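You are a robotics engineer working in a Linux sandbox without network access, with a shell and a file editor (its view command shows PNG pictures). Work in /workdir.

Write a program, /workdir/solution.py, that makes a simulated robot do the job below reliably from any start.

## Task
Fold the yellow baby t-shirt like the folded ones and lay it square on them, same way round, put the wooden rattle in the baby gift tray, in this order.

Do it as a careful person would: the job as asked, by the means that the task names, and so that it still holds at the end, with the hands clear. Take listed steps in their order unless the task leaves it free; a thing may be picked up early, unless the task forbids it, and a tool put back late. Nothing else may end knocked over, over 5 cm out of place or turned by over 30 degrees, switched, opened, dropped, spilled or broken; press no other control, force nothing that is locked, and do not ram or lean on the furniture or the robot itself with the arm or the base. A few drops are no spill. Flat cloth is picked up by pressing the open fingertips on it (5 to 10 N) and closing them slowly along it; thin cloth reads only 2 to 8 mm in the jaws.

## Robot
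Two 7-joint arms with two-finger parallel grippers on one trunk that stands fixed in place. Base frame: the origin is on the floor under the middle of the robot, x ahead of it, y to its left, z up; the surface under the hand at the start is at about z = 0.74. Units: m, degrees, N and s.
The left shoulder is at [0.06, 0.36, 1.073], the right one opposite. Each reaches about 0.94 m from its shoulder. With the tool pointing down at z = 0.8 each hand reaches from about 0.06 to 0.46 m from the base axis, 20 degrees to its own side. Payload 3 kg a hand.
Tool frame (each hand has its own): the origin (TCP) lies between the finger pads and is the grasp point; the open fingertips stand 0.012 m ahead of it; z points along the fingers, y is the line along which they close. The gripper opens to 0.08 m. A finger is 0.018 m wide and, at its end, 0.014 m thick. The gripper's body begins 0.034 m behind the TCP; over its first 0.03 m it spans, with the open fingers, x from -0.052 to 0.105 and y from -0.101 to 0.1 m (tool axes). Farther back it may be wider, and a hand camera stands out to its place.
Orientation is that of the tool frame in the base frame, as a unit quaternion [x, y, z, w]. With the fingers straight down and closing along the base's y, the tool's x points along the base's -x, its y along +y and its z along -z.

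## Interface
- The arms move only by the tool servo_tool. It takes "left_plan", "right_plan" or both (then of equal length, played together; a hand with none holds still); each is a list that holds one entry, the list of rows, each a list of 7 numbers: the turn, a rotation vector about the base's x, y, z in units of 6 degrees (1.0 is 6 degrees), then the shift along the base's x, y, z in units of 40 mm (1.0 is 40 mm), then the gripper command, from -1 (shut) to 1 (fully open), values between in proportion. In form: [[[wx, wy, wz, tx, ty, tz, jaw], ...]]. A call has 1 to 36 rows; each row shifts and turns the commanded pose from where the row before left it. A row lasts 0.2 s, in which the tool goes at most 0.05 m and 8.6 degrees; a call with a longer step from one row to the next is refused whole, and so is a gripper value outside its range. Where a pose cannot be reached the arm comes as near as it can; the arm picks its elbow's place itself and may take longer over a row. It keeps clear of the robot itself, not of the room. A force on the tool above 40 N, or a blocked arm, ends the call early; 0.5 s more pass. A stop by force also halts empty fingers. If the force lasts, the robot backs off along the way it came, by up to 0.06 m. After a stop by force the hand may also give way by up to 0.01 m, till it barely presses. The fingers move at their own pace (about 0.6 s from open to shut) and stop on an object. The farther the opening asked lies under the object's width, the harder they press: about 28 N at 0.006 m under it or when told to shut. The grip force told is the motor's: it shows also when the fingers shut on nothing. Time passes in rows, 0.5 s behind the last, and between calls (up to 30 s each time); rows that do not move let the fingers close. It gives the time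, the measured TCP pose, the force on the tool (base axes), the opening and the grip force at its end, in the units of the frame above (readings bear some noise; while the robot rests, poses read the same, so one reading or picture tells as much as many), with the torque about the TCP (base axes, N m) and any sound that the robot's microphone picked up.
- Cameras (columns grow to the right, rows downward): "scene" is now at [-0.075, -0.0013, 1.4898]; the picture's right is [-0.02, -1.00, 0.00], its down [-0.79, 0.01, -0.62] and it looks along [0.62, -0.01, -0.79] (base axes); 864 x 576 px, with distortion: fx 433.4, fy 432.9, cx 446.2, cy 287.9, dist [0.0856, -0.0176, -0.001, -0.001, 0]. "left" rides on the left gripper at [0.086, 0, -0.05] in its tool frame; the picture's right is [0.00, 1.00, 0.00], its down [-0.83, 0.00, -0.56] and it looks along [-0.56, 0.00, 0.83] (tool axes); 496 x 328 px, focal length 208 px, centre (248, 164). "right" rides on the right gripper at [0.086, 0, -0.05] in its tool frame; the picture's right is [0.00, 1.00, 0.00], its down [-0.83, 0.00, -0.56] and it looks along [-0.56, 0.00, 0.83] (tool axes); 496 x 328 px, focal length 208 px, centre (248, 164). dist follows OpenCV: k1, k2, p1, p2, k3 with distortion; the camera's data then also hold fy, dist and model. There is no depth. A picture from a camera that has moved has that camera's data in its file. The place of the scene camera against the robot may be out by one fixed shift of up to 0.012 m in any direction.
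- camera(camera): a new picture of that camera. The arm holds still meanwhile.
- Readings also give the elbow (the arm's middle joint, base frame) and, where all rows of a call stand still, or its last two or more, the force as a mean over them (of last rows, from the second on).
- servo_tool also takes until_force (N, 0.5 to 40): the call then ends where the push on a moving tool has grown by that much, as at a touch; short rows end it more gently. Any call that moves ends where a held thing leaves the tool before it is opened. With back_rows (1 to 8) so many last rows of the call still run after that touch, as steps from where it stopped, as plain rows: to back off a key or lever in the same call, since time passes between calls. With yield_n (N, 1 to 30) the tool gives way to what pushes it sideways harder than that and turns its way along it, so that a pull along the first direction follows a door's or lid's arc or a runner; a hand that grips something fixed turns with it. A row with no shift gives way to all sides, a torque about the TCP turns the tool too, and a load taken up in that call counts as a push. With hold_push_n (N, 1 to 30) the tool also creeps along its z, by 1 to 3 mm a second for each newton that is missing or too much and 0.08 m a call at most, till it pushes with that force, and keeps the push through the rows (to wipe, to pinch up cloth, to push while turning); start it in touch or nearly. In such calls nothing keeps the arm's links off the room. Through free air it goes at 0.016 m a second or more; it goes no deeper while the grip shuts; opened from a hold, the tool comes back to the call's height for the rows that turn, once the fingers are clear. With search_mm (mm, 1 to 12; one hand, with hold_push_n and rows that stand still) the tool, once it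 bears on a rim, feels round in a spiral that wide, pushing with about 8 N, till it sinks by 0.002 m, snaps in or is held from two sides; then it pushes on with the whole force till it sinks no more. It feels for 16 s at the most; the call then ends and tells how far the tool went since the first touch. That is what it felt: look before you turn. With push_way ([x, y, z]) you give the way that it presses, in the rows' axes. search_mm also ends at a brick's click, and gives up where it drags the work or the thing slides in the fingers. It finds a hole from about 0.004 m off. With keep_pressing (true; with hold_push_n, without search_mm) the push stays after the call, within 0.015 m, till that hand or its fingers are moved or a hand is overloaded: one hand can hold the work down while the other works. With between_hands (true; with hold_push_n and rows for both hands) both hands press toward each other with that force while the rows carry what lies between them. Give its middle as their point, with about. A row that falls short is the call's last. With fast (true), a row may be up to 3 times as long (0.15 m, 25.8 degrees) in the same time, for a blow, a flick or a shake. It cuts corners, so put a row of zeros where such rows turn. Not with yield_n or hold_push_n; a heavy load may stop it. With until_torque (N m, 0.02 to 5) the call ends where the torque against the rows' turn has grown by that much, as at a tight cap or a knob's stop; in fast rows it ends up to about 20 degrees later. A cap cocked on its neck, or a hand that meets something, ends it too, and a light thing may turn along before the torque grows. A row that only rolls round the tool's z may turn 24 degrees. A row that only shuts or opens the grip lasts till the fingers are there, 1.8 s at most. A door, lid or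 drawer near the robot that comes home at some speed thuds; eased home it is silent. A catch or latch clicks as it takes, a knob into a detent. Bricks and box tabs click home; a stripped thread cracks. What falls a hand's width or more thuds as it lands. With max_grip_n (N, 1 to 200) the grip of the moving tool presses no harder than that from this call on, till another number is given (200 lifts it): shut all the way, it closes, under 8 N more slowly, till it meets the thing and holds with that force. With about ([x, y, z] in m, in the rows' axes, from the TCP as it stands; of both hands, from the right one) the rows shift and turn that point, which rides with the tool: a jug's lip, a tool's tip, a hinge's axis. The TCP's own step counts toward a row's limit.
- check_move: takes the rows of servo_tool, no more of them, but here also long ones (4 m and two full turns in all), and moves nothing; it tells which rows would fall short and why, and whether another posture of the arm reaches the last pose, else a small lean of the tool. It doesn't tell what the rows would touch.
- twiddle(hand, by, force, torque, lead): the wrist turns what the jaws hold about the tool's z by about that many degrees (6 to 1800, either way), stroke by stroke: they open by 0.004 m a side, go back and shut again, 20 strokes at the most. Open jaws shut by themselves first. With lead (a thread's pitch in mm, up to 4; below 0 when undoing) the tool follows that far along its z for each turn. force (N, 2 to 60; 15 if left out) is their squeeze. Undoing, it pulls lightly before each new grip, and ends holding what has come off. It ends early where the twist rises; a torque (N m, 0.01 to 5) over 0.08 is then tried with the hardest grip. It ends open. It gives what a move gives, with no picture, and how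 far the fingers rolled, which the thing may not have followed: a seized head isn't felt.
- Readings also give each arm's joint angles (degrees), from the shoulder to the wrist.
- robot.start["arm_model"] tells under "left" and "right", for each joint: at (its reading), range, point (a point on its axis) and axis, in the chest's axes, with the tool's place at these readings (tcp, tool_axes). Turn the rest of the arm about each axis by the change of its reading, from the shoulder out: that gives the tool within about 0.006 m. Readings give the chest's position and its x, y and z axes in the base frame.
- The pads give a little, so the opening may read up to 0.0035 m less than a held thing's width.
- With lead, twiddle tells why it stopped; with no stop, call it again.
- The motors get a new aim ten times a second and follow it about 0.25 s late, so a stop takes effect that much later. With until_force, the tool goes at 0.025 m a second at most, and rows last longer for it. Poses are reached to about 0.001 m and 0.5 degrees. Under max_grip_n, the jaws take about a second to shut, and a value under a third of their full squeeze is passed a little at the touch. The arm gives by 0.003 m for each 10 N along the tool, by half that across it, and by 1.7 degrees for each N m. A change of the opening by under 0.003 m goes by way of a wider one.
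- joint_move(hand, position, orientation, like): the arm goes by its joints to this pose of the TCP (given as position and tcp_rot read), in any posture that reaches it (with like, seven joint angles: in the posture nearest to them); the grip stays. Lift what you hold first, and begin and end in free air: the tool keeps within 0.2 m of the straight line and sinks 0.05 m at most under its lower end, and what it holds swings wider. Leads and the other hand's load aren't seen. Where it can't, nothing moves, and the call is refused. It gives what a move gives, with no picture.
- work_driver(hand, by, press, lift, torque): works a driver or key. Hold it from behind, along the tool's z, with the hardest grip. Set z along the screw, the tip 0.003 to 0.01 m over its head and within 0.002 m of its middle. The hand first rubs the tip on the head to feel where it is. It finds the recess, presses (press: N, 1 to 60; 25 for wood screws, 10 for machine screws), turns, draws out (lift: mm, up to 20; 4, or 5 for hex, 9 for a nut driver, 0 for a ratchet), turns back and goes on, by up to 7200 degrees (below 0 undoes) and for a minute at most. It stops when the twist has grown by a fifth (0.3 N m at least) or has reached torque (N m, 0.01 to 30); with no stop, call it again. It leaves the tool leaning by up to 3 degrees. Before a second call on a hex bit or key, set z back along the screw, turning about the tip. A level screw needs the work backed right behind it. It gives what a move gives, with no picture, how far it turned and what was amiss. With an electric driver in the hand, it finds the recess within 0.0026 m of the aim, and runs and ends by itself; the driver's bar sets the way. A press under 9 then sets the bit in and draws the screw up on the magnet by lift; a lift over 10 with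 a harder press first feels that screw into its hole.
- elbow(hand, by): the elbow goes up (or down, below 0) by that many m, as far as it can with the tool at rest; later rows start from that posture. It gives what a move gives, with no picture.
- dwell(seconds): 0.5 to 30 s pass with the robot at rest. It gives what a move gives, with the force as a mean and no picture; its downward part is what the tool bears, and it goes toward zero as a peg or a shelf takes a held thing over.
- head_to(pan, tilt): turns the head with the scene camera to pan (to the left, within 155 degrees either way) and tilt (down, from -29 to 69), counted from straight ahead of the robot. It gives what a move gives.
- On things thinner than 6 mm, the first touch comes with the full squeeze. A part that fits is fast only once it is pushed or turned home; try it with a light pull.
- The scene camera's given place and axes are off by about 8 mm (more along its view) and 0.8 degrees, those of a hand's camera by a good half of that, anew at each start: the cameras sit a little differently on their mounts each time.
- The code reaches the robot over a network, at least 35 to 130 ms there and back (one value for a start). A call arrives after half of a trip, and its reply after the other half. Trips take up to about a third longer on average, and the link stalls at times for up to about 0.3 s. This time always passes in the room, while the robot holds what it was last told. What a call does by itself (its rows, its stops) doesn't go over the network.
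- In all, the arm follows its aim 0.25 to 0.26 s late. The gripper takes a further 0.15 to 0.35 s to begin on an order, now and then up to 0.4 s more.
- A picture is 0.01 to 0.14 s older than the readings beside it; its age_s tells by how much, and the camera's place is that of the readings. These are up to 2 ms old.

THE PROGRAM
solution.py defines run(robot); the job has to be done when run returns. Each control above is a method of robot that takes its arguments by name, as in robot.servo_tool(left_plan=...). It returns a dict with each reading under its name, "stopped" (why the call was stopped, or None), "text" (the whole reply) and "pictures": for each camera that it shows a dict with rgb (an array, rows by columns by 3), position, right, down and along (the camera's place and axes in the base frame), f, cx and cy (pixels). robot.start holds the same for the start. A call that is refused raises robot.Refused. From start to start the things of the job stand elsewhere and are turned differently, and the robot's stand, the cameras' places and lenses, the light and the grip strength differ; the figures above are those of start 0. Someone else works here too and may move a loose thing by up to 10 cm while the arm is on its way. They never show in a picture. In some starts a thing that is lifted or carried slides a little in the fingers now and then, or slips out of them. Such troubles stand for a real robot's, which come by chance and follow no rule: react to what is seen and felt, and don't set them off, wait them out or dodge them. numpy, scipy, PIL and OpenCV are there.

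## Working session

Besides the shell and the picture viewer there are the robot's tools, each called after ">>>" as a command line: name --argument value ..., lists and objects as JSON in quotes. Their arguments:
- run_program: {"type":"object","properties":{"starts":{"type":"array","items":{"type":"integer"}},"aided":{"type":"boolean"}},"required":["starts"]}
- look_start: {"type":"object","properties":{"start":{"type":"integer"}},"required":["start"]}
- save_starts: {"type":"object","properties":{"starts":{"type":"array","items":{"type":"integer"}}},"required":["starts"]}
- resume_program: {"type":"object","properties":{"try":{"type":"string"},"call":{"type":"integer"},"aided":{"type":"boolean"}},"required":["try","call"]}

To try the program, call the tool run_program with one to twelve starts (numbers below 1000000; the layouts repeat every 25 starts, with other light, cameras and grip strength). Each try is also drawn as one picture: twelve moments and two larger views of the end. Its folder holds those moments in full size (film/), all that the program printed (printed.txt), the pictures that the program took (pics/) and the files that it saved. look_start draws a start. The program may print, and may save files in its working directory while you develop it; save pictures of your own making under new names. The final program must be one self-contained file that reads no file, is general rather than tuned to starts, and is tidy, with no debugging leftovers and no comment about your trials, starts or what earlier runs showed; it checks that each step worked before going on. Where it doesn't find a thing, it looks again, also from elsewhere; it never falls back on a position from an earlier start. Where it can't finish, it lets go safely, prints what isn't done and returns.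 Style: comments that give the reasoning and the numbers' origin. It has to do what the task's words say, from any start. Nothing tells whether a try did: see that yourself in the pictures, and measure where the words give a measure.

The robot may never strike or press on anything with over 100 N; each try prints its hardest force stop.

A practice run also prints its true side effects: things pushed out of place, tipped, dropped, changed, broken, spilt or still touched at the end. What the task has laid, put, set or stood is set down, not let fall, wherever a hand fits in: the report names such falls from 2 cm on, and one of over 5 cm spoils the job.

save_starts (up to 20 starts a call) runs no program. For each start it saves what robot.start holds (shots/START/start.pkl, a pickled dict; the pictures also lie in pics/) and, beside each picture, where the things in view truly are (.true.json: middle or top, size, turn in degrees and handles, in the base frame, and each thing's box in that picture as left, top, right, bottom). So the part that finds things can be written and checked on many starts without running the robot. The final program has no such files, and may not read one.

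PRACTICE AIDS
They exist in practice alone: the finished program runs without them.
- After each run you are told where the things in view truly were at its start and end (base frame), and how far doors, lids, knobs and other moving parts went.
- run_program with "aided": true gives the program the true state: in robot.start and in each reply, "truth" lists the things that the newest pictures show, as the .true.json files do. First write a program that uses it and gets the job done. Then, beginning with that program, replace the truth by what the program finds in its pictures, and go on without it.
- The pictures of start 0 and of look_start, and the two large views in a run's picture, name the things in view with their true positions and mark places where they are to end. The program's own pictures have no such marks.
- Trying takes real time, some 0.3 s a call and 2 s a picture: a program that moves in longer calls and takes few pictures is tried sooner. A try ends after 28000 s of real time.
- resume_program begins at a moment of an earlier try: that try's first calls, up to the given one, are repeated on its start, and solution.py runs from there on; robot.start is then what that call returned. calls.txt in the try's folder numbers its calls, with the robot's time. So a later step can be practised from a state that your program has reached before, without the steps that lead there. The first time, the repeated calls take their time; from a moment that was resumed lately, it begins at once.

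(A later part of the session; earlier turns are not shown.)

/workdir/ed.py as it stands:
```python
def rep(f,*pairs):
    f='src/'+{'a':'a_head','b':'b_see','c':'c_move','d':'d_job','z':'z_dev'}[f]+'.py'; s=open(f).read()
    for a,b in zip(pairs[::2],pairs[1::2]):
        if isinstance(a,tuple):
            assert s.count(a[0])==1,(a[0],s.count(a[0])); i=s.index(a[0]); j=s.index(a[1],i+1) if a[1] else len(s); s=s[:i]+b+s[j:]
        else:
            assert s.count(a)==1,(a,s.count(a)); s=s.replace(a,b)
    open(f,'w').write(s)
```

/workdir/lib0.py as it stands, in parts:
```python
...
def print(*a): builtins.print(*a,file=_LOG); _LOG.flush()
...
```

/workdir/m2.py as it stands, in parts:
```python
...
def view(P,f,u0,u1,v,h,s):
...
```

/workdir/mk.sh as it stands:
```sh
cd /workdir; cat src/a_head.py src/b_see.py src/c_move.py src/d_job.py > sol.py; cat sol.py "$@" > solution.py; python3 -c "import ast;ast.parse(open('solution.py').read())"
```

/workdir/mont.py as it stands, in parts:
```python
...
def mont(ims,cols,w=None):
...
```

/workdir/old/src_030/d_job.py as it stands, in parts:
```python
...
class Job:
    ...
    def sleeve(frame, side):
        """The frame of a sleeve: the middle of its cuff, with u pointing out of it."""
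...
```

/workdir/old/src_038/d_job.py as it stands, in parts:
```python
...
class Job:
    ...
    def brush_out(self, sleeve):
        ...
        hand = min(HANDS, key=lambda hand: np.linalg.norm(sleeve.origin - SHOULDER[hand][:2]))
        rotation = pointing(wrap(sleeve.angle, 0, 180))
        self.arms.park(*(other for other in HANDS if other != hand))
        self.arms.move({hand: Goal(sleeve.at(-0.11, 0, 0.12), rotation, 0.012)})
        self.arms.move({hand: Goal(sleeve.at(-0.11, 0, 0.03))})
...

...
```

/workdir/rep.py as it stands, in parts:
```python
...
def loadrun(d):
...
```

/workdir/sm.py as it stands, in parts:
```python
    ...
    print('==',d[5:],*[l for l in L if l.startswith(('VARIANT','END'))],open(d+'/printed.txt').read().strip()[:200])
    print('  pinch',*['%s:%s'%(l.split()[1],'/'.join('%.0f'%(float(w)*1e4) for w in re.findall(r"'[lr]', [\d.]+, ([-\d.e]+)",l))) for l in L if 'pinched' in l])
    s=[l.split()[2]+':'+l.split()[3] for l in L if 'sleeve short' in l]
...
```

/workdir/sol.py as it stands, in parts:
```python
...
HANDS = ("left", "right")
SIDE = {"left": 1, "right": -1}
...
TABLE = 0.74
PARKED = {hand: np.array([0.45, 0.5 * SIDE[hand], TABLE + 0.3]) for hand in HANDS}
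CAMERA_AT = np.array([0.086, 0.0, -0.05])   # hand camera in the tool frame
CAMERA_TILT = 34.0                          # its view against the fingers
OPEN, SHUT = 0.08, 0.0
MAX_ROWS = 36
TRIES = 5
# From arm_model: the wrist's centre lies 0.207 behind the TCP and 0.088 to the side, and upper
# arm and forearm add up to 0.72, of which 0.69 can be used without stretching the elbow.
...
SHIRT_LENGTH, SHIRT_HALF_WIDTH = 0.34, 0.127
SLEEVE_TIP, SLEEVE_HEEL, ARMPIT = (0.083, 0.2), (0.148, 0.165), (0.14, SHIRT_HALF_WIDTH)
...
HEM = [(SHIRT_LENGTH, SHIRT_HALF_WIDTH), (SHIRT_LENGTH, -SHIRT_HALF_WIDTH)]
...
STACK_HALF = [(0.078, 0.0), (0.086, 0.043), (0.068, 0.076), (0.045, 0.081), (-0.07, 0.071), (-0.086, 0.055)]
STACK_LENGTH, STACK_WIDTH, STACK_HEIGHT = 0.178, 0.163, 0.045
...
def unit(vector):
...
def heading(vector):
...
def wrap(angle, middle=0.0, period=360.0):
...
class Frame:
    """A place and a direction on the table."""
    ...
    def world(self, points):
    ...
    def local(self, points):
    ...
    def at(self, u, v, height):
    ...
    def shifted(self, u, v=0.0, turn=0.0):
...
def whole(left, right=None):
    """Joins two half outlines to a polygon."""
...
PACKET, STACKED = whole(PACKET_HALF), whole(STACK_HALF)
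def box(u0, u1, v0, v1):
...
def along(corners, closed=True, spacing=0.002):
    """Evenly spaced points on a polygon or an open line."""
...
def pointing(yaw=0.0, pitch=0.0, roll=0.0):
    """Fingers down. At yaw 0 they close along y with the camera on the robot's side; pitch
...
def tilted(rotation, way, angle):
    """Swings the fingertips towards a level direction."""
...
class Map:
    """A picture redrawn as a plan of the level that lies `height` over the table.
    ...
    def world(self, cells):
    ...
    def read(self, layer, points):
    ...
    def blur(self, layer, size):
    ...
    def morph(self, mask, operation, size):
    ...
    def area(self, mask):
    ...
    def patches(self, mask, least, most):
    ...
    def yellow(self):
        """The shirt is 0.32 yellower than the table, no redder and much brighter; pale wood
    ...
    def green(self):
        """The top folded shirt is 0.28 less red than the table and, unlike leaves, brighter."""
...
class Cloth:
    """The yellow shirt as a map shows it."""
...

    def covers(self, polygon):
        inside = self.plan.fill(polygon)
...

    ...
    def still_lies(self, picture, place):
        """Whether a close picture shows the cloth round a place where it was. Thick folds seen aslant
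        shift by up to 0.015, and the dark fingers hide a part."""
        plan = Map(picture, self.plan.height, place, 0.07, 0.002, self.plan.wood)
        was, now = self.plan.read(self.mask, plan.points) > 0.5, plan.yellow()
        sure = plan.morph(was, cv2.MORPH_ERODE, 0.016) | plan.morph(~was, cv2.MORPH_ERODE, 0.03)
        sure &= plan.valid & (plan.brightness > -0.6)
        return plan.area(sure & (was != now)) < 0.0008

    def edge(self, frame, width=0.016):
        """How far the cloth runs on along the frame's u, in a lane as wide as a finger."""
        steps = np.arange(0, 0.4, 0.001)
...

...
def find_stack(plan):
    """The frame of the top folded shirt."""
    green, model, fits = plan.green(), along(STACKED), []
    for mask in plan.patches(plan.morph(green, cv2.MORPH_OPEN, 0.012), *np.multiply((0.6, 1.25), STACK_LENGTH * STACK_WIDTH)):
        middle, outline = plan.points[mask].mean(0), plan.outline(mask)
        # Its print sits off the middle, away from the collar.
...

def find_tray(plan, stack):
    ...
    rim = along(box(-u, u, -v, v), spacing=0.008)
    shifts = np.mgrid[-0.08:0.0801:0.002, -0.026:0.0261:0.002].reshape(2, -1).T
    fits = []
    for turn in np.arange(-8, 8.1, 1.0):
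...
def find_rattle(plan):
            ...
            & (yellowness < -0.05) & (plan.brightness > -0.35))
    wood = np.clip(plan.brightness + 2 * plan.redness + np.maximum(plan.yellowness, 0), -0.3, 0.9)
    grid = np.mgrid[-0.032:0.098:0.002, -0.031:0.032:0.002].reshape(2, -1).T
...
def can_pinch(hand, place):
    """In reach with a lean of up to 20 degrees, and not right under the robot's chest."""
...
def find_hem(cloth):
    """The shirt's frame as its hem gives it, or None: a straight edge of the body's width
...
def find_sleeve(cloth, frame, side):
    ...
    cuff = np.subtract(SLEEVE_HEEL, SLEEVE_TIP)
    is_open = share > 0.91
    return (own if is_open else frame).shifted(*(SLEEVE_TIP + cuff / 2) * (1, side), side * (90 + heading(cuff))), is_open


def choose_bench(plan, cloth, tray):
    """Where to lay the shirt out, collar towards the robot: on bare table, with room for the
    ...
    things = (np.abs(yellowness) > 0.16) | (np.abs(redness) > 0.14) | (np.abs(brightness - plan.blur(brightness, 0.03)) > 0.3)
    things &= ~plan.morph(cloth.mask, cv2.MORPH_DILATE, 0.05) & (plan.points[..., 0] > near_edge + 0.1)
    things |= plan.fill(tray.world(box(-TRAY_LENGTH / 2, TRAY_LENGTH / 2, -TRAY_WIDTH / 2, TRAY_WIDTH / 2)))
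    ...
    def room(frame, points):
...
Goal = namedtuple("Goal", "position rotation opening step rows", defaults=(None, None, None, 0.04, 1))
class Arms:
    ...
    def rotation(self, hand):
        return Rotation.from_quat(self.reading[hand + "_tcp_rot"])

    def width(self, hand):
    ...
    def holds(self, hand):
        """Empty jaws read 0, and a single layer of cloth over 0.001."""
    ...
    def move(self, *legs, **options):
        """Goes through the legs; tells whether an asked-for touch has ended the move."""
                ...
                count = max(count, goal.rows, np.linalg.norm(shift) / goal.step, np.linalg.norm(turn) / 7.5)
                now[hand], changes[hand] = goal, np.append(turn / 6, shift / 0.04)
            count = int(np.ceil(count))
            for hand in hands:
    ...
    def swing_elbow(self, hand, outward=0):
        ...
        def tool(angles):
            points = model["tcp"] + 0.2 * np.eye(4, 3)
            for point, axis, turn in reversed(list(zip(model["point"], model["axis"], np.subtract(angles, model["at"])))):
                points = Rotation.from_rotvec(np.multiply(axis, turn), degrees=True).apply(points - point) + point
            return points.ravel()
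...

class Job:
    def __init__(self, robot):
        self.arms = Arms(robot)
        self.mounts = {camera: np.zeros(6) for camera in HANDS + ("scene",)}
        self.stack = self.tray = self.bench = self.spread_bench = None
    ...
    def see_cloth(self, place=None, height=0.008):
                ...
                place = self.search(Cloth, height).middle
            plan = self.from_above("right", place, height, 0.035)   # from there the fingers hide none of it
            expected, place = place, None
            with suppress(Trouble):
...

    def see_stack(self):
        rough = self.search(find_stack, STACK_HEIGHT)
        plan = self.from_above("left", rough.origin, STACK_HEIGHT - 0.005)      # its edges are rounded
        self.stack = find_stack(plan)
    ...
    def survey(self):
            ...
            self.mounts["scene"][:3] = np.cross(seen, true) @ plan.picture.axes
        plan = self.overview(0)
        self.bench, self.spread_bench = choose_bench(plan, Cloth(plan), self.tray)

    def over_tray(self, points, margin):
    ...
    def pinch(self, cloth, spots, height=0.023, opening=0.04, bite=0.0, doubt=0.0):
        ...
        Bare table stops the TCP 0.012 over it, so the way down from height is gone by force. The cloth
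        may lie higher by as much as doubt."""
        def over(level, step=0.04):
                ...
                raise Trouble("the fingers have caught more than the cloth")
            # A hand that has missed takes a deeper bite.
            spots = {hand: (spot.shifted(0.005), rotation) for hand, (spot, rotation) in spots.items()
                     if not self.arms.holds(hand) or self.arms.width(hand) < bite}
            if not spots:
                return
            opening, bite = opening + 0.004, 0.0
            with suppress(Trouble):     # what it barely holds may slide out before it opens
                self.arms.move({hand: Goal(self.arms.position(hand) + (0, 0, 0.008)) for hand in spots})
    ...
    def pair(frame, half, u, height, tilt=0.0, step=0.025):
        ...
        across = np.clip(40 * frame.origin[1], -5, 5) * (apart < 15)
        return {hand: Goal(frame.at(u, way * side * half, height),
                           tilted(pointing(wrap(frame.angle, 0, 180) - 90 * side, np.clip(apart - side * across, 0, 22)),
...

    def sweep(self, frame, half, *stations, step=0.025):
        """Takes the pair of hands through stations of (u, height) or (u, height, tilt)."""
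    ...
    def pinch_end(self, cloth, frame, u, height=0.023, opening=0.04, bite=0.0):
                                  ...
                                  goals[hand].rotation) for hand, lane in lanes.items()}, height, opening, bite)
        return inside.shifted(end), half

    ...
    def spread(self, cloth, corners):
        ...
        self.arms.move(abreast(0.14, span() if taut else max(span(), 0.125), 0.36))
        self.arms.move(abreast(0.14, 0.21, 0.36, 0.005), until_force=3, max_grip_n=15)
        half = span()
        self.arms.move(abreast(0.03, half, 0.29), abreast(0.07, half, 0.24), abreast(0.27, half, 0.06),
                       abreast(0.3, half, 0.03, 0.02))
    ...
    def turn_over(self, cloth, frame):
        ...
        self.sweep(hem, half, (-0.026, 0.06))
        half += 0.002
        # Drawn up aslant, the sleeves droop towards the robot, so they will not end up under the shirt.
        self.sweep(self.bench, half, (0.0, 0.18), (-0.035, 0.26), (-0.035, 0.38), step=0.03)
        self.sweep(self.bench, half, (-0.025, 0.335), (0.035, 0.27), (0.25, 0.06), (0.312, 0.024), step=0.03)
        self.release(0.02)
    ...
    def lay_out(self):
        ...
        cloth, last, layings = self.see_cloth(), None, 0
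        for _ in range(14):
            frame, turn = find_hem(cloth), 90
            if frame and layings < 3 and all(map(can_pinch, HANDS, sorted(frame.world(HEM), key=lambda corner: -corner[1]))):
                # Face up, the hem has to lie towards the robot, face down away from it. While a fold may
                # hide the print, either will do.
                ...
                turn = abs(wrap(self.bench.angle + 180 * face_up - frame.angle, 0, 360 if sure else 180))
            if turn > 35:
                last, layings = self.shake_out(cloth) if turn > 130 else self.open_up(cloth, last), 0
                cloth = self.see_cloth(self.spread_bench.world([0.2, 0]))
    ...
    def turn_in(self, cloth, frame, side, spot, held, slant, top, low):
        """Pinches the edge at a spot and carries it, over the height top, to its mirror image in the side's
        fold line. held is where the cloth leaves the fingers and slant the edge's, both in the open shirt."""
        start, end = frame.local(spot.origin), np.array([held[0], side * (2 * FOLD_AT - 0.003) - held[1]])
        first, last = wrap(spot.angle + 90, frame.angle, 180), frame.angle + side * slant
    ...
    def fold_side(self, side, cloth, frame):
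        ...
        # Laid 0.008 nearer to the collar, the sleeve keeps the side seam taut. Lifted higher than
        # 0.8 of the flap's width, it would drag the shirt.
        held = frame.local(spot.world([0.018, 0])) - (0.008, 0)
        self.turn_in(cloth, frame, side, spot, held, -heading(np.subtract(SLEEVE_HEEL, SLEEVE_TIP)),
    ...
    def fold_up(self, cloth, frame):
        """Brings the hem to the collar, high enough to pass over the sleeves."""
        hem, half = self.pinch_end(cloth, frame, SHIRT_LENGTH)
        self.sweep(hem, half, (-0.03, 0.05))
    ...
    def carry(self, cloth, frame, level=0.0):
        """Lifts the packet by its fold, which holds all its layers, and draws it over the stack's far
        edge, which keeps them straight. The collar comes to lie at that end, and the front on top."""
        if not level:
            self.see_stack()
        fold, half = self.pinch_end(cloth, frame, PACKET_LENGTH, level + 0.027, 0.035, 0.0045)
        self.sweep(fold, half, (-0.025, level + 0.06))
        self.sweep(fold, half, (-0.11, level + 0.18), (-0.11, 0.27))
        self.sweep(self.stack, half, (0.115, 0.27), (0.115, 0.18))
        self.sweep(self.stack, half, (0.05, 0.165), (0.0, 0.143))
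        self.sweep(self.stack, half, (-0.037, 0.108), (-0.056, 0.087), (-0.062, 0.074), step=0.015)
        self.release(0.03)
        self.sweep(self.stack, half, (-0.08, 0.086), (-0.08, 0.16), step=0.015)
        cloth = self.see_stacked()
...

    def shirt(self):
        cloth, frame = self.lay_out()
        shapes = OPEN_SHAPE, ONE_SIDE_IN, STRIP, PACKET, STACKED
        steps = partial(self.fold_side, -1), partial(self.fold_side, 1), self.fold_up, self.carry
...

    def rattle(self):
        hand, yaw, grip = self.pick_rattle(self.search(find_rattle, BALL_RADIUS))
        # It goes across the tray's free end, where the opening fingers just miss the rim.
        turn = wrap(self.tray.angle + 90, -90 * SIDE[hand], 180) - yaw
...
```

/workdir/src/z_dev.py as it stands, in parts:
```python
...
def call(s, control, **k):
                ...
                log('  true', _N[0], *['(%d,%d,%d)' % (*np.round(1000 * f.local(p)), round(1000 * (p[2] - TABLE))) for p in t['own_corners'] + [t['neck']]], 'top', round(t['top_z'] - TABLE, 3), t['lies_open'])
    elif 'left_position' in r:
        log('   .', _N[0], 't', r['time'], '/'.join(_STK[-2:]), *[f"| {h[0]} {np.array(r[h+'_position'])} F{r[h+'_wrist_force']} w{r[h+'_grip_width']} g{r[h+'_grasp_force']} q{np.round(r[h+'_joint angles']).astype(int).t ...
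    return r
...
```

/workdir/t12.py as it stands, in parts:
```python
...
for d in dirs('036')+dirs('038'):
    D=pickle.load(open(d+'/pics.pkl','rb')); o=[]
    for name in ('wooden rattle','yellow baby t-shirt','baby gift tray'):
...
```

View /workdir/v/c.jpg

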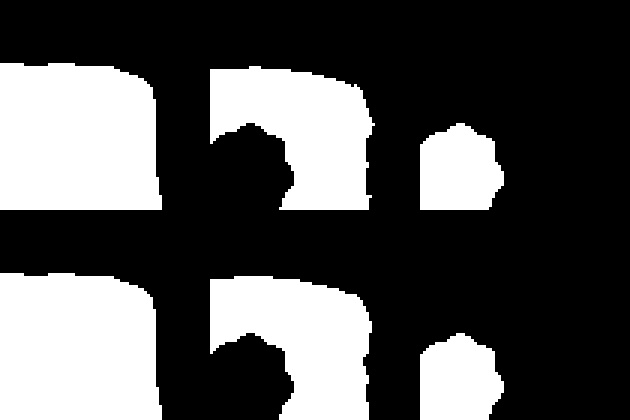

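```bash
cd /workdir && for s in 305 309 303; do awk '/^> [0-9]+ carry/{f=1} f' runs/048_start$s/log.txt | sed 's/ q\[[^]]*\]//g' | head -25 | tail -19 | cut -c1-190; echo; done; python3 m4.py 048 1500 305:100,309:100,303:102,301:95; cat m4.py
```

```text
   . 109 t 219.3 carry/pinch
   . 110 t 220.8 carry/pinch | l [ 0.486 -0.199  0.867] F[0.3, -0.3, 0.7] w0.0353 g0.1 | r [ 0.517 -0.325  0.865] F[0.4, 0.2, 0.2] w0.0355 g0.1
   . 112 t 222.3 carry/pinch | l [ 0.491 -0.198  0.779] F[0.1, -0.1, -0.2] w0.0353 g0.2 | r [ 0.52  -0.326  0.78 ] F[0.7, 0.4, -0.2] w0.0355 g0.1
   . 113 t 223.5 carry/pinch | l [ 0.489 -0.199  0.766] F[0.3, -0.8, -0.8] w0.0353 g0.2 | r [ 0.519 -0.327  0.768] F[0.5, 0.4, -0.4] w0.0355 g0.2
   . 114 t 228.1 carry/pinch | l [ 0.49  -0.203  0.759] F[-1.1, 0.8, 8.2] w0.0042 g7.7 | r [ 0.517 -0.323  0.759] F[0.1, -1.3, 8.5] w0.014 g4.8
   . 115 t 229.5 carry/pinch | l [ 0.49  -0.203  0.759] F[-0.7, 0.6, 7.3] w0.0038 g13.6 | r [ 0.518 -0.323  0.759] F[-0.4, 0.6, 9.1] w0.0055 g18.5
   . 116 t 230.8 carry/pinch | l [ 0.49  -0.202  0.763] F[0.4, 0.4, 0.6] w0.0037 g13.4
   . 117 t 232.4 carry/pinch | l [ 0.49  -0.202  0.764] F[0.9, 0.1, 0.1] w0.0134 g0.2
   . 118 t 233.5 carry/pinch | l [ 0.489 -0.202  0.809] F[-0.3, -0.7, 0.8] w0.0134 g0.1
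   . 119 t 234.8 carry/pinch | l [ 0.484 -0.2    0.778] F[0.0, -0.3, 0.1] w0.0388 g0.0
   . 120 t 235.8 carry/pinch | l [ 0.485 -0.2    0.768] F[-0.4, 0.2, 0.2] w0.0388 g0.1
   . 121 t 239.5 carry/pinch | l [ 0.485 -0.205  0.758] F[-1.6, -0.2, 8.3] w0.0126 g4.5
   . 122 t 241.4 carry/pinch | l [ 0.485 -0.205  0.759] F[-1.5, -0.4, 9.4] w0.0086 g14.2
  pinched 122 ('l', 0.7587, 0.0086, 14.2) ('r', 0.7588, 0.0057, 15.4)
   . 123 t 243.1 carry | l [ 0.474 -0.201  0.796] F[0.0, -1.4, -0.5] w0.0076 g13.4 | r [ 0.503 -0.329  0.796] F[0.2, 0.7, -0.5] w0.0055 g13.7
   . 124 t 245.8 carry | l [ 0.392 -0.222  1.011] F[0.1, -1.3, -0.5] w0.0076 g13.4 | r [ 0.421 -0.349  1.009] F[0.1, 0.0, 0.1] w0.0055 g12.8
   . 125 t 251.4 carry | l [0.608 0.223 0.916] F[-0.4, -1.0, -0.1] w0.0076 g14.0 | r [0.652 0.1   0.918] F[-0.4, 1.0, -0.1] w0.0055 g13.9
   . 126 t 253.2 carry | l [0.499 0.182 0.884] F[0.6, 0.4, -0.5] w0.0076 g13.7 | r [0.543 0.057 0.885] F[-1.3, 1.7, -0.6] w0.0055 g13.7
   . 127 t 255.2 carry | l [0.441 0.162 0.814] F[0.3, -0.3, 2.7] w0.0077 g13.7 | r [0.485 0.04  0.814] F[-0.8, 0.2, 0.7] w0.0051 g13.5

   . 109 t 224.3 carry/pinch
   . 110 t 225.7 carry/pinch | l [ 0.483 -0.185  0.869] F[1.0, 0.7, 0.6] w0.0349 g0.1 | r [ 0.502 -0.311  0.868] F[0.3, -0.1, -0.2] w0.0353 g0.1
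   . 112 t 227.3 carry/pinch | l [ 0.484 -0.189  0.778] F[-0.5, -0.5, 0.8] w0.0349 g0.1 | r [ 0.505 -0.313  0.777] F[-0.1, 0.1, 0.2] w0.0353 g0.0
   . 113 t 228.3 carry/pinch | l [ 0.483 -0.185  0.768] F[-0.6, -0.8, 0.4] w0.0349 g0.0 | r [ 0.503 -0.313  0.767] F[-0.9, 1.0, 0.8] w0.0353 g0.0
   . 114 t 232.8 carry/pinch | l [ 0.483 -0.19   0.759] F[-1.3, 0.8, 8.1] w0.0101 g4.3 | r [ 0.503 -0.309  0.761] F[-1.6, -1.7, 7.4] w0.0134 g5.0
   . 115 t 234.8 carry/pinch | l [ 0.483 -0.19   0.758] F[-0.6, 0.9, 6.3] w0.0044 g15.7 | r [ 0.504 -0.309  0.761] F[0.2, 0.3, 9.6] w0.0053 g16.7
   . 116 t 235.5 carry/pinch | l [ 0.483 -0.19   0.764] F[0.8, 0.1, 0.5] w0.0047 g14.9
   . 117 t 237.9 carry/pinch | l [ 0.483 -0.19   0.765] F[0.0, 1.3, 0.6] w0.0138 g0.1
   . 118 t 238.9 carry/pinch | l [ 0.483 -0.189  0.806] F[0.0, 0.3, -0.9] w0.0138 g0.2
   . 119 t 240.1 carry/pinch | l [ 0.478 -0.188  0.779] F[0.8, -0.8, -0.9] w0.0388 g0.0
   . 120 t 241.1 carry/pinch | l [ 0.477 -0.188  0.767] F[0.3, 0.2, -0.6] w0.0388 g0.0
   . 121 t 245.7 carry/pinch | l [ 0.478 -0.193  0.758] F[-2.3, 0.2, 8.2] w0.012 g4.9
   . 122 t 247.1 carry/pinch | l [ 0.477 -0.193  0.758] F[-0.5, 0.8, 8.2] w0.0078 g15.5
  pinched 122 ('l', 0.7583, 0.0078, 15.5) ('r', 0.7606, 0.0053, 16.4)
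   . 123 t 248.5 carry | l [ 0.468 -0.189  0.795] F[1.0, -0.7, 1.0] w0.0075 g14.7 | r [ 0.487 -0.314  0.795] F[0.6, 1.0, 0.6] w0.0049 g15.1
   . 124 t 251.4 carry | l [ 0.384 -0.202  1.012] F[-0.2, -1.3, -0.5] w0.0075 g14.2 | r [ 0.405 -0.327  1.012] F[-0.1, 1.9, 0.4] w0.0049 g14.7
   . 125 t 256.4 carry | l [0.596 0.18  0.919] F[-0.2, -1.0, 0.9] w0.0075 g14.1 | r [0.592 0.051 0.919] F[-1.0, 1.2, 0.4] w0.0051 g14.7
   . 126 t 258.2 carry | l [0.476 0.18  0.882] F[-0.2, -0.9, -0.4] w0.0075 g14.1 | r [0.474 0.055 0.883] F[-0.2, 0.6, -0.9] w0.0051 g15.1
   . 127 t 260.2 carry | l [0.416 0.183 0.816] F[1.1, -1.3, 1.2] w0.0076 g14.6 | r [0.413 0.056 0.815] F[0.7, 0.3, 1.9] w0.0052 g15.5

   . 110 t 210.2 carry/pinch | l [ 0.467 -0.232  0.866] F[1.1, 1.0, -0.2] w0.0354 g0.0 | r [ 0.523 -0.355  0.867] F[-0.3, 0.4, -0.6] w0.035 g0.2
   . 112 t 211.6 carry/pinch | l [ 0.464 -0.232  0.78 ] F[-0.5, 0.6, 1.1] w0.0354 g0.0 | r [ 0.523 -0.355  0.779] F[0.3, -0.7, 0.2] w0.035 g0.0
   . 113 t 212.7 carry/pinch | l [ 0.464 -0.232  0.766] F[0.2, 0.6, 0.4] w0.0354 g0.0 | r [ 0.522 -0.355  0.767] F[-0.3, 0.2, 0.6] w0.035 g0.1
   . 114 t 217.1 carry/pinch | l [ 0.465 -0.237  0.758] F[-2.2, 0.7, 8.5] w0.0093 g6.4 | r [ 0.521 -0.352  0.759] F[-1.0, -1.8, 7.7] w0.0084 g5.6
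   . 115 t 218.4 carry/pinch | l [ 0.465 -0.237  0.758] F[-1.7, 1.3, 8.6] w0.0075 g14.9 | r [ 0.521 -0.352  0.759] F[0.7, -1.1, 6.7] w0.0062 g11.3
  pinched 115 ('l', 0.7579, 0.0075, 14.9) ('r', 0.7595, 0.0062, 11.3)
   . 116 t 220.2 carry | l [ 0.452 -0.236  0.797] F[0.0, -0.2, 0.2] w0.007 g14.6 | r [ 0.508 -0.359  0.795] F[0.1, 0.9, 0.3] w0.0057 g11.3
   . 117 t 223.7 carry | l [ 0.377 -0.276  1.01 ] F[-0.3, -0.7, 0.1] w0.007 g14.8 | r [ 0.435 -0.4    1.011] F[-0.3, -0.3, -0.8] w0.0057 g11.5
   . 118 t 229.0 carry | l [0.654 0.133 0.919] F[-0.1, 0.0, -0.2] w0.0068 g14.6 | r [ 0.644 -0.003  0.921] F[0.0, 0.9, 0.4] w0.0051 g12.4
   . 119 t 231.8 carry | l [0.545 0.144 0.881] F[0.1, 0.3, 0.0] w0.0068 g14.3 | r [0.528 0.013 0.882] F[0.1, -0.2, -0.2] w0.0051 g12.0
   . 120 t 233.7 carry | l [0.482 0.152 0.816] F[-0.7, -0.8, 0.7] w0.0068 g14.2 | r [0.467 0.016 0.815] F[-0.2, 0.9, 1.0] w0.0051 g12.2
   . 121 t 235.1 carry | l [0.482 0.152 0.816] F[-0.4, 0.2, -0.6] w0.0298 g0.0 | r [0.467 0.016 0.815] F[-0.1, 0.4, -0.1] w0.0303 g0.1
   . 122 t 237.2 carry | l [0.462 0.153 0.899] F[0.1, 0.0, -0.3] w0.0298 g0.0 | r [0.449 0.018 0.897] F[-0.6, -0.3, 0.0] w0.0303 g0.1
   . 123 t 241.2 carry | r [ 0.452 -0.498  1.042] F[1.3, 0.9, -0.2] w0.0796 g0.1
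   . 124 t 244.9 carry | l [0.58  0.077 1.051] F[-0.1, -0.5, 1.0] w0.08 g0.0
  true 125 (78,52,51) (65,-88,52) (30,23,59) (17,-44,54) (83,-15,47) top 0.077 0.3
> 125 rattle
   . 126 t 248.2 rattle | l [0.449 0.499 1.041] F[0.0, -0.4, -0.2] w0.08 g0.1
   . 128 t 252.3 rattle | l [0.848 0.129 0.899] F[0.7, 0.2, 0.2] w0.08 g0.1

# chosen pictures large, in the frame of the open shirt, with the model and the hand's stops drawn
from m2 import *
s=int(sys.argv[2]); rows=[]
for spec in sys.argv[3:]:
    n,ks=spec.split(':'); ks=[int(k) for k in ks.split(',')]
    d=f'runs/{sys.argv[1]}_start{n}'; D=loadrun(d); f=Frame(*D['job']['bench']); ims=[]
    L=[(int(l.split()[1]),np.array(re.search(r'\| r \[([^\]]*)\]',l).group(1).split(),float)) for l in open(d+'/log.txt') if l.startswith('   .') and '| r [' in l]
    for i,k in enumerate(ks):
        p=[p for p in D['pics'] if p['n']==k][0]
        if i==0: f=Cloth(Map(p['P'],0.008,f.world([0.15,0]),0.3)).fit(OPEN_SHAPE,f)
        im=view(p['P'],f,-0.02,0.36,0.21,0.008,s); px=lambda q:np.round(((0.36,0.21)-np.asarray(q))*s)[...,::-1].astype(np.int32)
        cv2.polylines(im,[px(OPEN_SHAPE),px(STRIP)],True,(0,0,255),1)
        for m,q in L:
            if k<m<(ks[i+1] if i+1<len(ks) else 0) and q[2]<0.79: cv2.circle(im,tuple(int(a) for a in px(f.local(q))),2,(255,0,0),-1)
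        cv2.putText(im,'%s #%d'%(n,k),(2,12),0,0.4,(255,255,255),1); ims.append(im)
    rows.append(np.hstack(ims))
W=max(r.shape[1] for r in rows); cv2.imwrite('v/c.jpg',np.vstack([np.pad(r,((0,0),(0,W-r.shape[1]),(0,0))) for r in rows]))Traceback (most recent call last):
  File "/workdir/m4.py", line 5, in <module>
    n,ks=spec.split(':'); ks=[int(k) for k in ks.split(',')]
    ^^^^
ValueError: too many values to unpack (expected 2)
```

View /workdir/v/c.jpg

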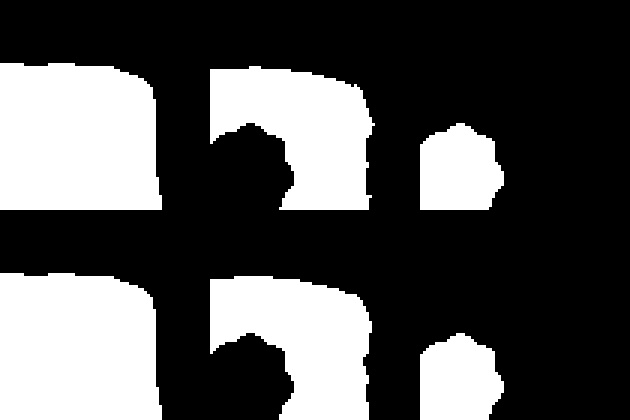

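```bash
cd /workdir && cat > t23.py <<'E'
from m2 import *
ims=[]
for d in sorted(glob.glob('runs/0[34]*')):
    try: L=open(d+'/log.txt').read().split('\n')
    except: continue
    ks=[i for i,l in enumerate(L) if re.match(r'> \d+ carry',l)]
    if not ks or 'NOTE' in ''.join(L): continue
    pl=[l for l in L[ks[0]:] if 'pinched' in l]
    if not pl: continue
    w=[float(x) for x in re.findall(r"'[lr]', [\d.]+, ([-\d.e]+)",pl[0])]; n=int(pl[0].split()[1])
    re_=[l for l in L[ks[0]:] if 'carry/pinch' in l and l.count('|')==1 and int(l.split()[1])<n]
    if w and (min(w)<0.0048 or re_):
        D=loadrun(d); st=Frame(*D['job']['stack'])
        ps=[p for p in D['pics'] if p['cam']=='left' and p['n']>n]
        if not ps: continue
        s=700; im=view(ps[0]['P'],st,-0.12,0.13,0.13,0.055,s)
        cv2.polylines(im,[np.round(((0.13,0.13)-whole(STACK_HALF))*s)[:,::-1].astype(np.int32)],True,(0,0,255),1)
        cv2.putText(im,'%s %s %s'%(d[5:].replace('_start',':'),[round(x*1e4) for x in w],'RE' if re_ else ''),(2,12),0,0.4,(255,255,255),1); ims.append(im)
cv2.imwrite('v/c.jpg',mont(ims,9))
E
python3 t23.py
```

```text
(no output)
```

View /workdir/v/c.jpg

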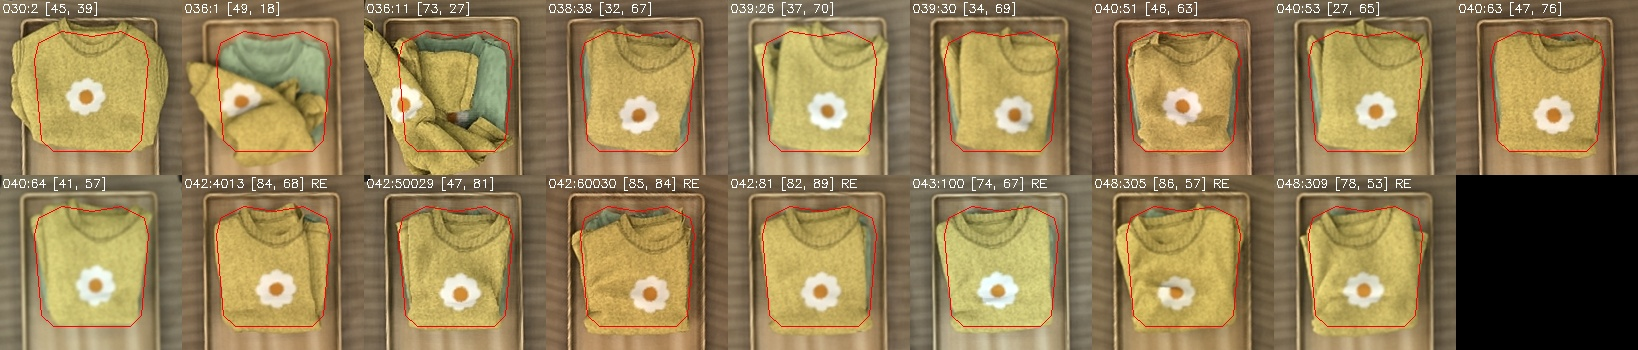

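```bash
cd /workdir && cp -r src old/src_048 && cat > p.py <<'E'
from ed import rep
rep('b',
('''        """Whether a close picture shows''','''    def edge('''),
'''        """Whether a close picture shows the cloth round a place where it was. Thick folds seen aslant
        shift by up to 0.015; the white print and what the dark fingers hide tell nothing."""
        plan = Map(picture, self.plan.height, place, 0.07, 0.002, self.plan.wood)
        was = self.mask_in(plan)
        plain = was & (self.plan.read(self.plan.blur(self.plan.yellowness, 0.002), plan.points) > 0.1)
        sure = plan.morph(plain, cv2.MORPH_ERODE, 0.016) | plan.morph(~was, cv2.MORPH_ERODE, 0.03)
        sure &= plan.valid & (plan.brightness > -0.6)
        return plan.area(sure & (was != plan.yellow())) < 0.0008

''',
'''    def covers(self, polygon):''','''    def mask_in(self, plan):
        return self.plan.read(self.mask, plan.points) > 0.5

    def covers(self, polygon):''',
'''~plan.morph(cloth.mask, cv2.MORPH_DILATE, 0.05)''','''~plan.morph(cloth.mask_in(plan), cv2.MORPH_DILATE, 0.05)''')
rep('d',
'''        plan = self.overview(0)
        self.bench, self.spread_bench = choose_bench(plan, Cloth(plan), self.tray)
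''','''        self.bench, self.spread_bench = choose_bench(self.overview(0), self.search(Cloth, 0), self.tray)
''',
'''            plan = self.from_above("right", place, height, 0.035)   # from there the fingers hide none of it
''','''            hand = "right" if place[1] < 0.1 else "left"    # as far as the right camera gets over it
            plan = self.from_above(hand, place, height, 0.035)      # from there the fingers hide none of it
''',
'''            # A hand that has missed takes a deeper bite.
            spots = {hand: (spot.shifted(0.005), rotation) for hand, (spot, rotation) in spots.items()
                     if not self.arms.holds(hand) or self.arms.width(hand) < bite}
''','''            # A hand that has caught little or nothing takes a deeper bite.
            spots = {hand: (spot.shifted(0.003 if self.arms.holds(hand) else 0.006), rotation)
                     for hand, (spot, rotation) in spots.items()
                     if not self.arms.holds(hand) or self.arms.width(hand) < bite}
''',
'''            opening, bite = opening + 0.004, 0.0
''','''            bite = 0.0
''',
'''0.035, 0.0045)''','''0.035, 0.004)''',
'''(-0.037, 0.108), (-0.056, 0.087), (-0.062, 0.074), step''','''(-0.035, 0.108), (-0.054, 0.087), (-0.06, 0.074), step''',
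'''(-0.08, 0.086), (-0.08, 0.16)''','''(-0.078, 0.086), (-0.078, 0.16)''')
E
python3 p.py && bash mk.sh src/z_dev.py && awk 'length>120{print FILENAME":"FNR": "$0}' src/[a-d]*.py
```

```text
src/b_see.py:211:     for mask in plan.patches(plan.morph(green, cv2.MORPH_OPEN, 0.012), *np.multiply((0.6, 1.25), STACK_LENGTH * STACK_WIDTH)):
src/b_see.py:323:         beside = max(cloth.covers(frame.world(box(u - 0.06, u, side * (v + 0.015), side * (v + 0.04)))) for side in (1, -1))
src/b_see.py:337:     return (own if is_open else frame).shifted(*(SLEEVE_TIP + cuff / 2) * (1, side), side * (90 + heading(cuff))), is_open
src/b_see.py:344:     yellowness, redness, brightness = (plan.blur(layer, 0.006) for layer in (plan.yellowness, plan.redness, plan.brightness))
src/b_see.py:348:     things = (np.abs(yellowness) > 0.16) | (np.abs(redness) > 0.14) | (np.abs(brightness - plan.blur(brightness, 0.03)) > 0.3)
src/b_see.py:351:     distance = np.float32((ndimage.distance_transform_edt(~things) - ndimage.distance_transform_edt(things)) * plan.cell)
src/b_see.py:376:     shift = max(np.arange(-0.08, 0.081, 0.005), key=lambda v: min(room(best.shifted(0, v), fingers), 0.015) - abs(v) / 10)
src/c_move.py:89:             for point, axis, turn in reversed(list(zip(model["point"], model["axis"], np.subtract(angles, model["at"])))):
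src/c_move.py:119:         self.move(*({hand: Goal(opening=opening, rows=3) for hand in HANDS} for opening in (SHUT, OPEN)), max_grip_n=200)
src/c_move.py:136:                     self.call("joint_move", hand=hand, position=PARKED[hand].tolist(), orientation=pointing().as_quat().tolist())
src/d_job.py:92:             seen, true = (unit(frame.at(0, 0, STACK_HEIGHT) - plan.picture.position) for frame in (find_stack(plan), self.stack))
src/d_job.py:155:                            tilted(pointing(wrap(frame.angle, 0, 180) - 90 * side, np.clip(apart - side * across, 0, 22)),
src/d_job.py:178:         self.pinch(cloth, {hand: (lane.shifted(np.clip(end, ends[hand] - 0.003, ends[hand] + 0.003) + 0.007 - opening / 2, 0, 180),
src/d_job.py:193:             spots = [Frame(point, -90) for point in inner[self.over_tray(inner, -0.06)][::50] if can_pinch("right", point)]
src/d_job.py:236:             return {hand: Goal(bench.at(u, SIDE[hand] * half, height), pointing(yaws[hand], 0, -5 * SIDE[hand]), step=step)
src/d_job.py:286:         self.arms.move({hand: Goal(sleeve.at(-0.11, 0, 0.12), pointing(wrap(sleeve.angle, 0, 180)), 0.012)}, max_grip_n=200)
src/d_job.py:297:             if frame and layings < 3 and all(map(can_pinch, HANDS, sorted(frame.world(HEM), key=lambda corner: -corner[1]))):
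src/d_job.py:336:         self.arms.move(way(0.06, 0.04), way(0.28, top - 0.003), way(0.55, top), way(0.9, low + 0.022), way(1, low + 0.014))
src/d_job.py:342:                        {"right": Goal(frame.at(*beyond, height + 0.002), step=0.012)}, {"right": Goal(frame.at(*beyond, 0.14))})
src/d_job.py:362:             self.turn_in(cloth, frame, side, spot, (SHIRT_LENGTH - 0.028, frame.local(spot.origin)[1] + side * 0.004), 45, 0.055, 0.024)
src/d_job.py:415:             return np.linalg.norm(frame.origin - self.stack.origin) < shift and abs(wrap(frame.angle - self.stack.angle)) < turn
src/d_job.py:465:         self.arms.move(over(grip.origin, 0.085, 0), over(way[0], 0.085, 0.3), over(way[1], 0.08, 1), over(spot, 0.07, 1))
```

```bash
cd /workdir && cp sol.py sol_pre.py && cat > p.py <<'E'
from ed import rep
rep('a',
'''TRIES = 5
''','''TRIES = 5       # of each part of the job; a new try of the shirt starts with laying it out again
''',
'''PARKED = {hand: np.array([0.45, 0.5 * SIDE[hand], TABLE + 0.3]) for hand in HANDS}
''','''PARKED = {hand: np.array([0.45, 0.5 * SIDE[hand], TABLE + 0.3]) for hand in HANDS}     # clear of the view
''')
rep('b',
'''    green, model, fits = plan.green(), along(STACKED), []
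    for mask in plan.patches(plan.morph(green, cv2.MORPH_OPEN, 0.012), *np.multiply((0.6, 1.25), STACK_LENGTH * STACK_WIDTH)):
''','''    green, model, size, fits = plan.green(), along(STACKED), STACK_LENGTH * STACK_WIDTH, []
    for mask in plan.patches(plan.morph(green, cv2.MORPH_OPEN, 0.012), 0.6 * size, 1.25 * size):
''',
'''        beside = max(cloth.covers(frame.world(box(u - 0.06, u, side * (v + 0.015), side * (v + 0.04)))) for side in (1, -1))
''','''        beside = max(cloth.covers(frame.world(box(u - 0.06, u, v + 0.015, v + 0.04) * (1, side))) for side in (1, -1))
''',
'''    is_open = share > 0.91
    return (own if is_open else frame).shifted(*(SLEEVE_TIP + cuff / 2) * (1, side), side * (90 + heading(cuff))), is_open
''','''    (u, v), is_open = SLEEVE_TIP + cuff / 2, share > 0.91
    return (own if is_open else frame).shifted(u, side * v, side * (90 + heading(cuff))), is_open
''',
'''    yellowness, redness, brightness = (plan.blur(layer, 0.006) for layer in (plan.yellowness, plan.redness, plan.brightness))
''','''    yellowness, redness, brightness = (plan.blur(layer, 0.006)      # this evens out the wood's grain
                                       for layer in (plan.yellowness, plan.redness, plan.brightness))
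''',
'''    things = (np.abs(yellowness) > 0.16) | (np.abs(redness) > 0.14) | (np.abs(brightness - plan.blur(brightness, 0.03)) > 0.3)
''','''    things = (np.abs(yellowness) > 0.16) | (np.abs(redness) > 0.14)
    things |= np.abs(brightness - plan.blur(brightness, 0.03)) > 0.3
''',
'''    distance = np.float32((ndimage.distance_transform_edt(~things) - ndimage.distance_transform_edt(things)) * plan.cell)
''','''    distance = np.float32(ndimage.distance_transform_edt(~things) - ndimage.distance_transform_edt(things)) * plan.cell
''',
'''    shift = max(np.arange(-0.08, 0.081, 0.005), key=lambda v: min(room(best.shifted(0, v), fingers), 0.015) - abs(v) / 10)
''','''    shift = max(np.arange(-0.08, 0.081, 0.005),
                key=lambda v: min(room(best.shifted(0, v), fingers), 0.015) - abs(v) / 10)
''',
'''    wood = np.clip(plan.brightness + 2 * plan.redness''','''    # The rattle's wood is brighter and redder than the table's. Its ball and its handle each have to
    # stand out from a border 0.008 wide.
    wood = np.clip(plan.brightness + 2 * plan.redness''',
'''    shifts = np.mgrid[-0.08:0.0801:0.002, -0.026:0.0261:0.002].reshape(2, -1).T
''','''    shifts = np.mgrid[-0.08:0.0801:0.002, -0.026:0.0261:0.002].reshape(2, -1).T     # the stack's play in the tray
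''')
rep('c',
'''            points = model["tcp"] + 0.2 * np.eye(4, 3)
            for point, axis, turn in reversed(list(zip(model["point"], model["axis"], np.subtract(angles, model["at"])))):
''','''            points, turns = model["tcp"] + 0.2 * np.eye(4, 3), np.subtract(angles, model["at"])
            for point, axis, turn in reversed(list(zip(model["point"], model["axis"], turns))):
''',
'''        self.move(*({hand: Goal(opening=opening, rows=3) for hand in HANDS} for opening in (SHUT, OPEN)), max_grip_n=200)
''','''        self.move(*(dict.fromkeys(HANDS, Goal(opening=opening, rows=3)) for opening in (SHUT, OPEN)), max_grip_n=200)
''',
'''                    self.call("joint_move", hand=hand, position=PARKED[hand].tolist(), orientation=pointing().as_quat().tolist())
''','''                    self.call("joint_move", hand=hand, position=PARKED[hand].tolist(),
                              orientation=pointing().as_quat().tolist())
''',
'''                now[hand], changes[hand] = goal, np.append(turn / 6, shift / 0.04)
''','''                now[hand], changes[hand] = goal, np.append(turn / 6, shift / 0.04)      # in the rows' units
''')
rep('d',
'''            seen, true = (unit(frame.at(0, 0, STACK_HEIGHT) - plan.picture.position) for frame in (find_stack(plan), self.stack))
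            self.mounts["scene"][:3] = np.cross(seen, true) @ plan.picture.axes
''','''            seen, known = (unit(frame.at(0, 0, STACK_HEIGHT) - plan.picture.position)
                           for frame in (find_stack(plan), self.stack))
            self.mounts["scene"][:3] = np.cross(seen, known) @ plan.picture.axes
''',
'''        may lie higher by as much as doubt."""''','''        may lie higher by as much as doubt. A hand that gets less thickness than bite tries once more."""''',
('''        return {hand: Goal(frame.at(u, way * side * half, height),''','''    def sweep('''),
'''        goals = {}
        for hand, side in SIDE.items():
            rotation = pointing(wrap(frame.angle, 0, 180) - 90 * side, np.clip(apart - side * across, 0, 22))
            goals[hand] = Goal(frame.at(u, way * side * half, height), tilted(rotation, frame.axes[0], tilt), step=step)
        return goals

''',
('''        self.pinch(cloth, {hand: (lane.shifted(np.clip(end''','''        return inside.shifted(end), half'''),
'''        edges = {hand: lanes[hand].shifted(np.clip(end, ends[hand] - 0.003, ends[hand] + 0.003)) for hand in HANDS}
        spots = {hand: (edges[hand].shifted(0.007 - opening / 2, 0, 180), goals[hand].rotation) for hand in HANDS}
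        self.pinch(cloth, spots, height, opening, bite)
''',
'''            spots = [Frame(point, -90) for point in inner[self.over_tray(inner, -0.06)][::50] if can_pinch("right", point)]
''','''            inner = inner[self.over_tray(inner, -0.06)]
            spots = [Frame(point, -90) for point in inner[::50] if can_pinch("right", point)]
''',
'''            return {hand: Goal(bench.at(u, SIDE[hand] * half, height), pointing(yaws[hand], 0, -5 * SIDE[hand]), step=step)
                    for hand in HANDS}

        def span():
''','''            return {hand: Goal(bench.at(u, side * half, height), pointing(yaws[hand], 0, -5 * side), step=step)
                    for hand, side in SIDE.items()}

        def span():
            # Half the distance between the hands, less what they go on after the cloth comes taut.
''',
'''        self.arms.move(abreast(0.14, 0.21, 0.36, 0.005), until_force=3, max_grip_n=15)
        half = span()
''','''        self.arms.move(abreast(0.14, SLEEVE_TIP[1] + 0.01, 0.36, 0.005), until_force=3, max_grip_n=15)
        half = span()
        # Held by its sleeves it hangs about 0.27 long. Once it touches, the hands go forward as they sink.
''',
'''        self.sweep(self.bench, half, (-0.025, 0.335), (0.035, 0.27)''','''        # The collar touches with the hands a shirt's length up; from there they go forward as far as they sink.
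        self.sweep(self.bench, half, (-0.025, 0.335), (0.035, 0.27)''',
'''        half += 0.002
        # Drawn up''','''        half += 0.002       # this keeps the hem taut
        # Drawn up''',
'''        self.arms.move({hand: Goal(sleeve.at(-0.11, 0, 0.12), pointing(wrap(sleeve.angle, 0, 180)), 0.012)}, max_grip_n=200)
''','''        rotation = pointing(wrap(sleeve.angle, 0, 180))
        self.arms.move({hand: Goal(sleeve.at(-0.11, 0, 0.12), rotation, 0.012)}, max_grip_n=200)
''',
'''        for _ in range(14):
            frame, turn = find_hem(cloth), 90
            if frame and layings < 3 and all(map(can_pinch, HANDS, sorted(frame.world(HEM), key=lambda corner: -corner[1]))):
''','''        for _ in range(14):     # a loose heap needs two moves, a twisted one many more
            frame, turn = find_hem(cloth), 90
            corners = sorted(frame.world(HEM), key=lambda corner: -corner[1]) if frame else []
            if corners and layings < 3 and all(map(can_pinch, HANDS, corners)):
''',
'''            if turn > 35:
''','''            if turn > 35:       # more than the pair of hands can turn it
''',
'''        self.arms.move(way(0.06, 0.04), way(0.28, top - 0.003), way(0.55, top), way(0.9, low + 0.022), way(1, low + 0.014))
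''','''        self.arms.move(way(0.06, 0.04), way(0.28, top - 0.003), way(0.55, top),
                       way(0.9, low + 0.022), way(1, low + 0.014))
''',
'''        """Pinches the edge at a spot and carries it, over the height top, to its mirror image in the side's
        fold line. held is where the cloth leaves the fingers and slant the edge's, both in the open shirt."""
''','''        """Pinches the edge at a spot and carries it, over the height top and down to low, to its mirror
        image in the side's fold line. held is where the cloth leaves the fingers and slant is the edge's
        angle, both in the open shirt."""
''',
'''step=0.012)}, {"right": Goal(frame.at(*beyond, 0.14))})
''','''step=0.012)},
                       {"right": Goal(frame.at(*beyond, 0.14))})
''',
'''            self.turn_in(cloth, frame, side, spot, (SHIRT_LENGTH - 0.028, frame.local(spot.origin)[1] + side * 0.004), 45, 0.055, 0.024)
''','''            held = SHIRT_LENGTH - 0.028, frame.local(spot.origin)[1] + side * 0.004
            self.turn_in(cloth, frame, side, spot, held, 45, 0.055, 0.024)
''',
'''        # 0.8 of the flap's width, it would drag the shirt.
''','''        # 0.8 of the flap's width, it would drag the shirt. The second sleeve comes to lie on the first.
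''',
'''        """Brings the hem to the collar, high enough to pass over the sleeves."""
''','''        """Brings the hem to the collar: high enough to pass over the sleeves, yet never half the shirt's
        length from the fold, which would drag the lower half. The fingers then slide off the hem's edge."""
''',
'''        self.sweep(self.stack, half, (0.115, 0.27), (0.115, 0.18))
''','''        # Hanging a packet's length, it clears the stack from 0.27, and goes down 0.026 beyond its far edge.
        self.sweep(self.stack, half, (0.115, 0.27), (0.115, 0.18))
''',
'''        self.sweep(self.stack, half, (-0.035, 0.108)''','''        # The last 0.029 to the near edge is cloth that the fingers have gathered; sliding off lays it out.
        self.sweep(self.stack, half, (-0.035, 0.108)''',
'''        edge, which keeps them straight. The collar comes to lie at that end, and the front on top."""''',
'''        edge, which keeps them straight. The collar comes to lie at that end, and the front on top.
        level is the height of what the packet lies on now."""''',
'''    def shirt(self):
''','''    def shirt(self):
        """Folds and stacks the shirt, and checks the result against the folded ones."""
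''',
'''            return np.linalg.norm(frame.origin - self.stack.origin) < shift and abs(wrap(frame.angle - self.stack.angle)) < turn
''','''            return (np.linalg.norm(frame.origin - self.stack.origin) < shift
                    and abs(wrap(frame.angle - self.stack.angle)) < turn)
''',
'''    def rattle(self):
''','''    def rattle(self):
        """Lays the rattle on the tray's floor beside the stack, and checks that it lies within the rim."""
''',
'''        self.arms.move(over(grip.origin, 0.085, 0), over(way[0], 0.085, 0.3), over(way[1], 0.08, 1), over(spot, 0.07, 1))
''','''        self.arms.move(over(grip.origin, 0.085, 0), over(way[0], 0.085, 0.3),
                       over(way[1], 0.08, 1), over(spot, 0.07, 1))
''',
'''    def see_stack(self):
''','''    def see_stack(self):
        """Finds the stack and its tray anew, as they may have been moved."""
''',
'''class Job:
''','''class Job:
    """The steps of the job. The bench is the free part of the table on which the shirt is folded."""

''')
E
python3 p.py && bash mk.sh src/z_dev.py && awk 'length>120{print FILENAME":"FNR": "$0}' src/[a-d]*.py; python3 lint.py sol.py
cat > mock.py <<'E'
# replay a recorded run's pictures into two versions and compare the commands
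import sys,importlib,pickle,cv2,numpy as np,glob
from scipy.spatial.transform import Rotation as R
start=pickle.load(open(glob.glob('shots/*/start.pkl')[0],'rb'))
class Robot:
    class Refused(Exception): pass
    def __init__(s,d):
        s.start=start; s.r={k:v for k,v in start.items() if k!='pictures'}; s.log=[]
        s.p=pickle.load(open(d+'/pics.pkl','rb'))['pics']; s.last={}; s.tag=''
    def camera(s,camera):
        if not s.p: raise StopIteration
        if s.p[0]['cam']==camera or camera!='scene':
            k=[p['cam'] for p in s.p].index(camera); p=s.p[k]; s.p=s.p[k+1:]; s.tag=p['tag']
            s.last[camera]=dict(p['data'],rgb=cv2.imdecode(p['data']['rgb'],1))
        s.log.append((camera,np.zeros(1))); return dict(pictures={camera:s.last[camera]})
    def head_to(s,**k): return dict(s.r)
    def joint_move(s,**k): s.log.append(('jm',np.array(k['position']))); return dict(s.r)
    def servo_tool(s,**k):
        for h in ('left','right'):
            for row in k.get(h+'_plan',[[]])[0]:
                s.r[h+'_position']=np.add(s.r[h+'_position'],np.multiply(row[3:6],0.04))
                s.r[h+'_tcp_rot']=(R.from_rotvec(np.multiply(row[:3],6),degrees=True)*R.from_quat(s.r[h+'_tcp_rot'])).as_quat()
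                s.r[h+'_grip_width']=max((row[6]+1)*0.04,0.017 if 'rattle' in s.tag else 0.005)
                assert np.linalg.norm(row[3:6])*0.04<=0.0501 and np.linalg.norm(row[:3])*6<8.6 and abs(row[6])<=1
        s.log.append((str({a:b for a,b in k.items() if 'plan' not in a}),np.concatenate([np.ravel(b) for a,b in k.items() if 'plan' in a])))
        return dict(s.r,stopped=None)
for d in sys.argv[3:]:
    L=[]
    for m in sys.argv[1:3]:
        r=Robot(d)
        try: importlib.import_module(m).run(r)
        except (StopIteration,ValueError) as e: print('  out of pictures',m,repr(e))
        L.append(r.log)
    print(d,len(L[0]),len(L[1]),max(np.abs(a[1]-b[1]).max() if a[0]==b[0] and a[1].shape==b[1].shape else 99 for a,b in zip(*L)))
E
python3 mock.py sol_pre sol runs/048_start304 runs/048_start306 runs/048_start301
```

```text
unused set()
unused methods []
lines 1198 longest 120
runs/048_start304 146 146 5.551115123125783e-15
runs/048_start306 161 161 4.163336342344337e-15
runs/048_start301 131 131 2.7755575615628914e-15
```

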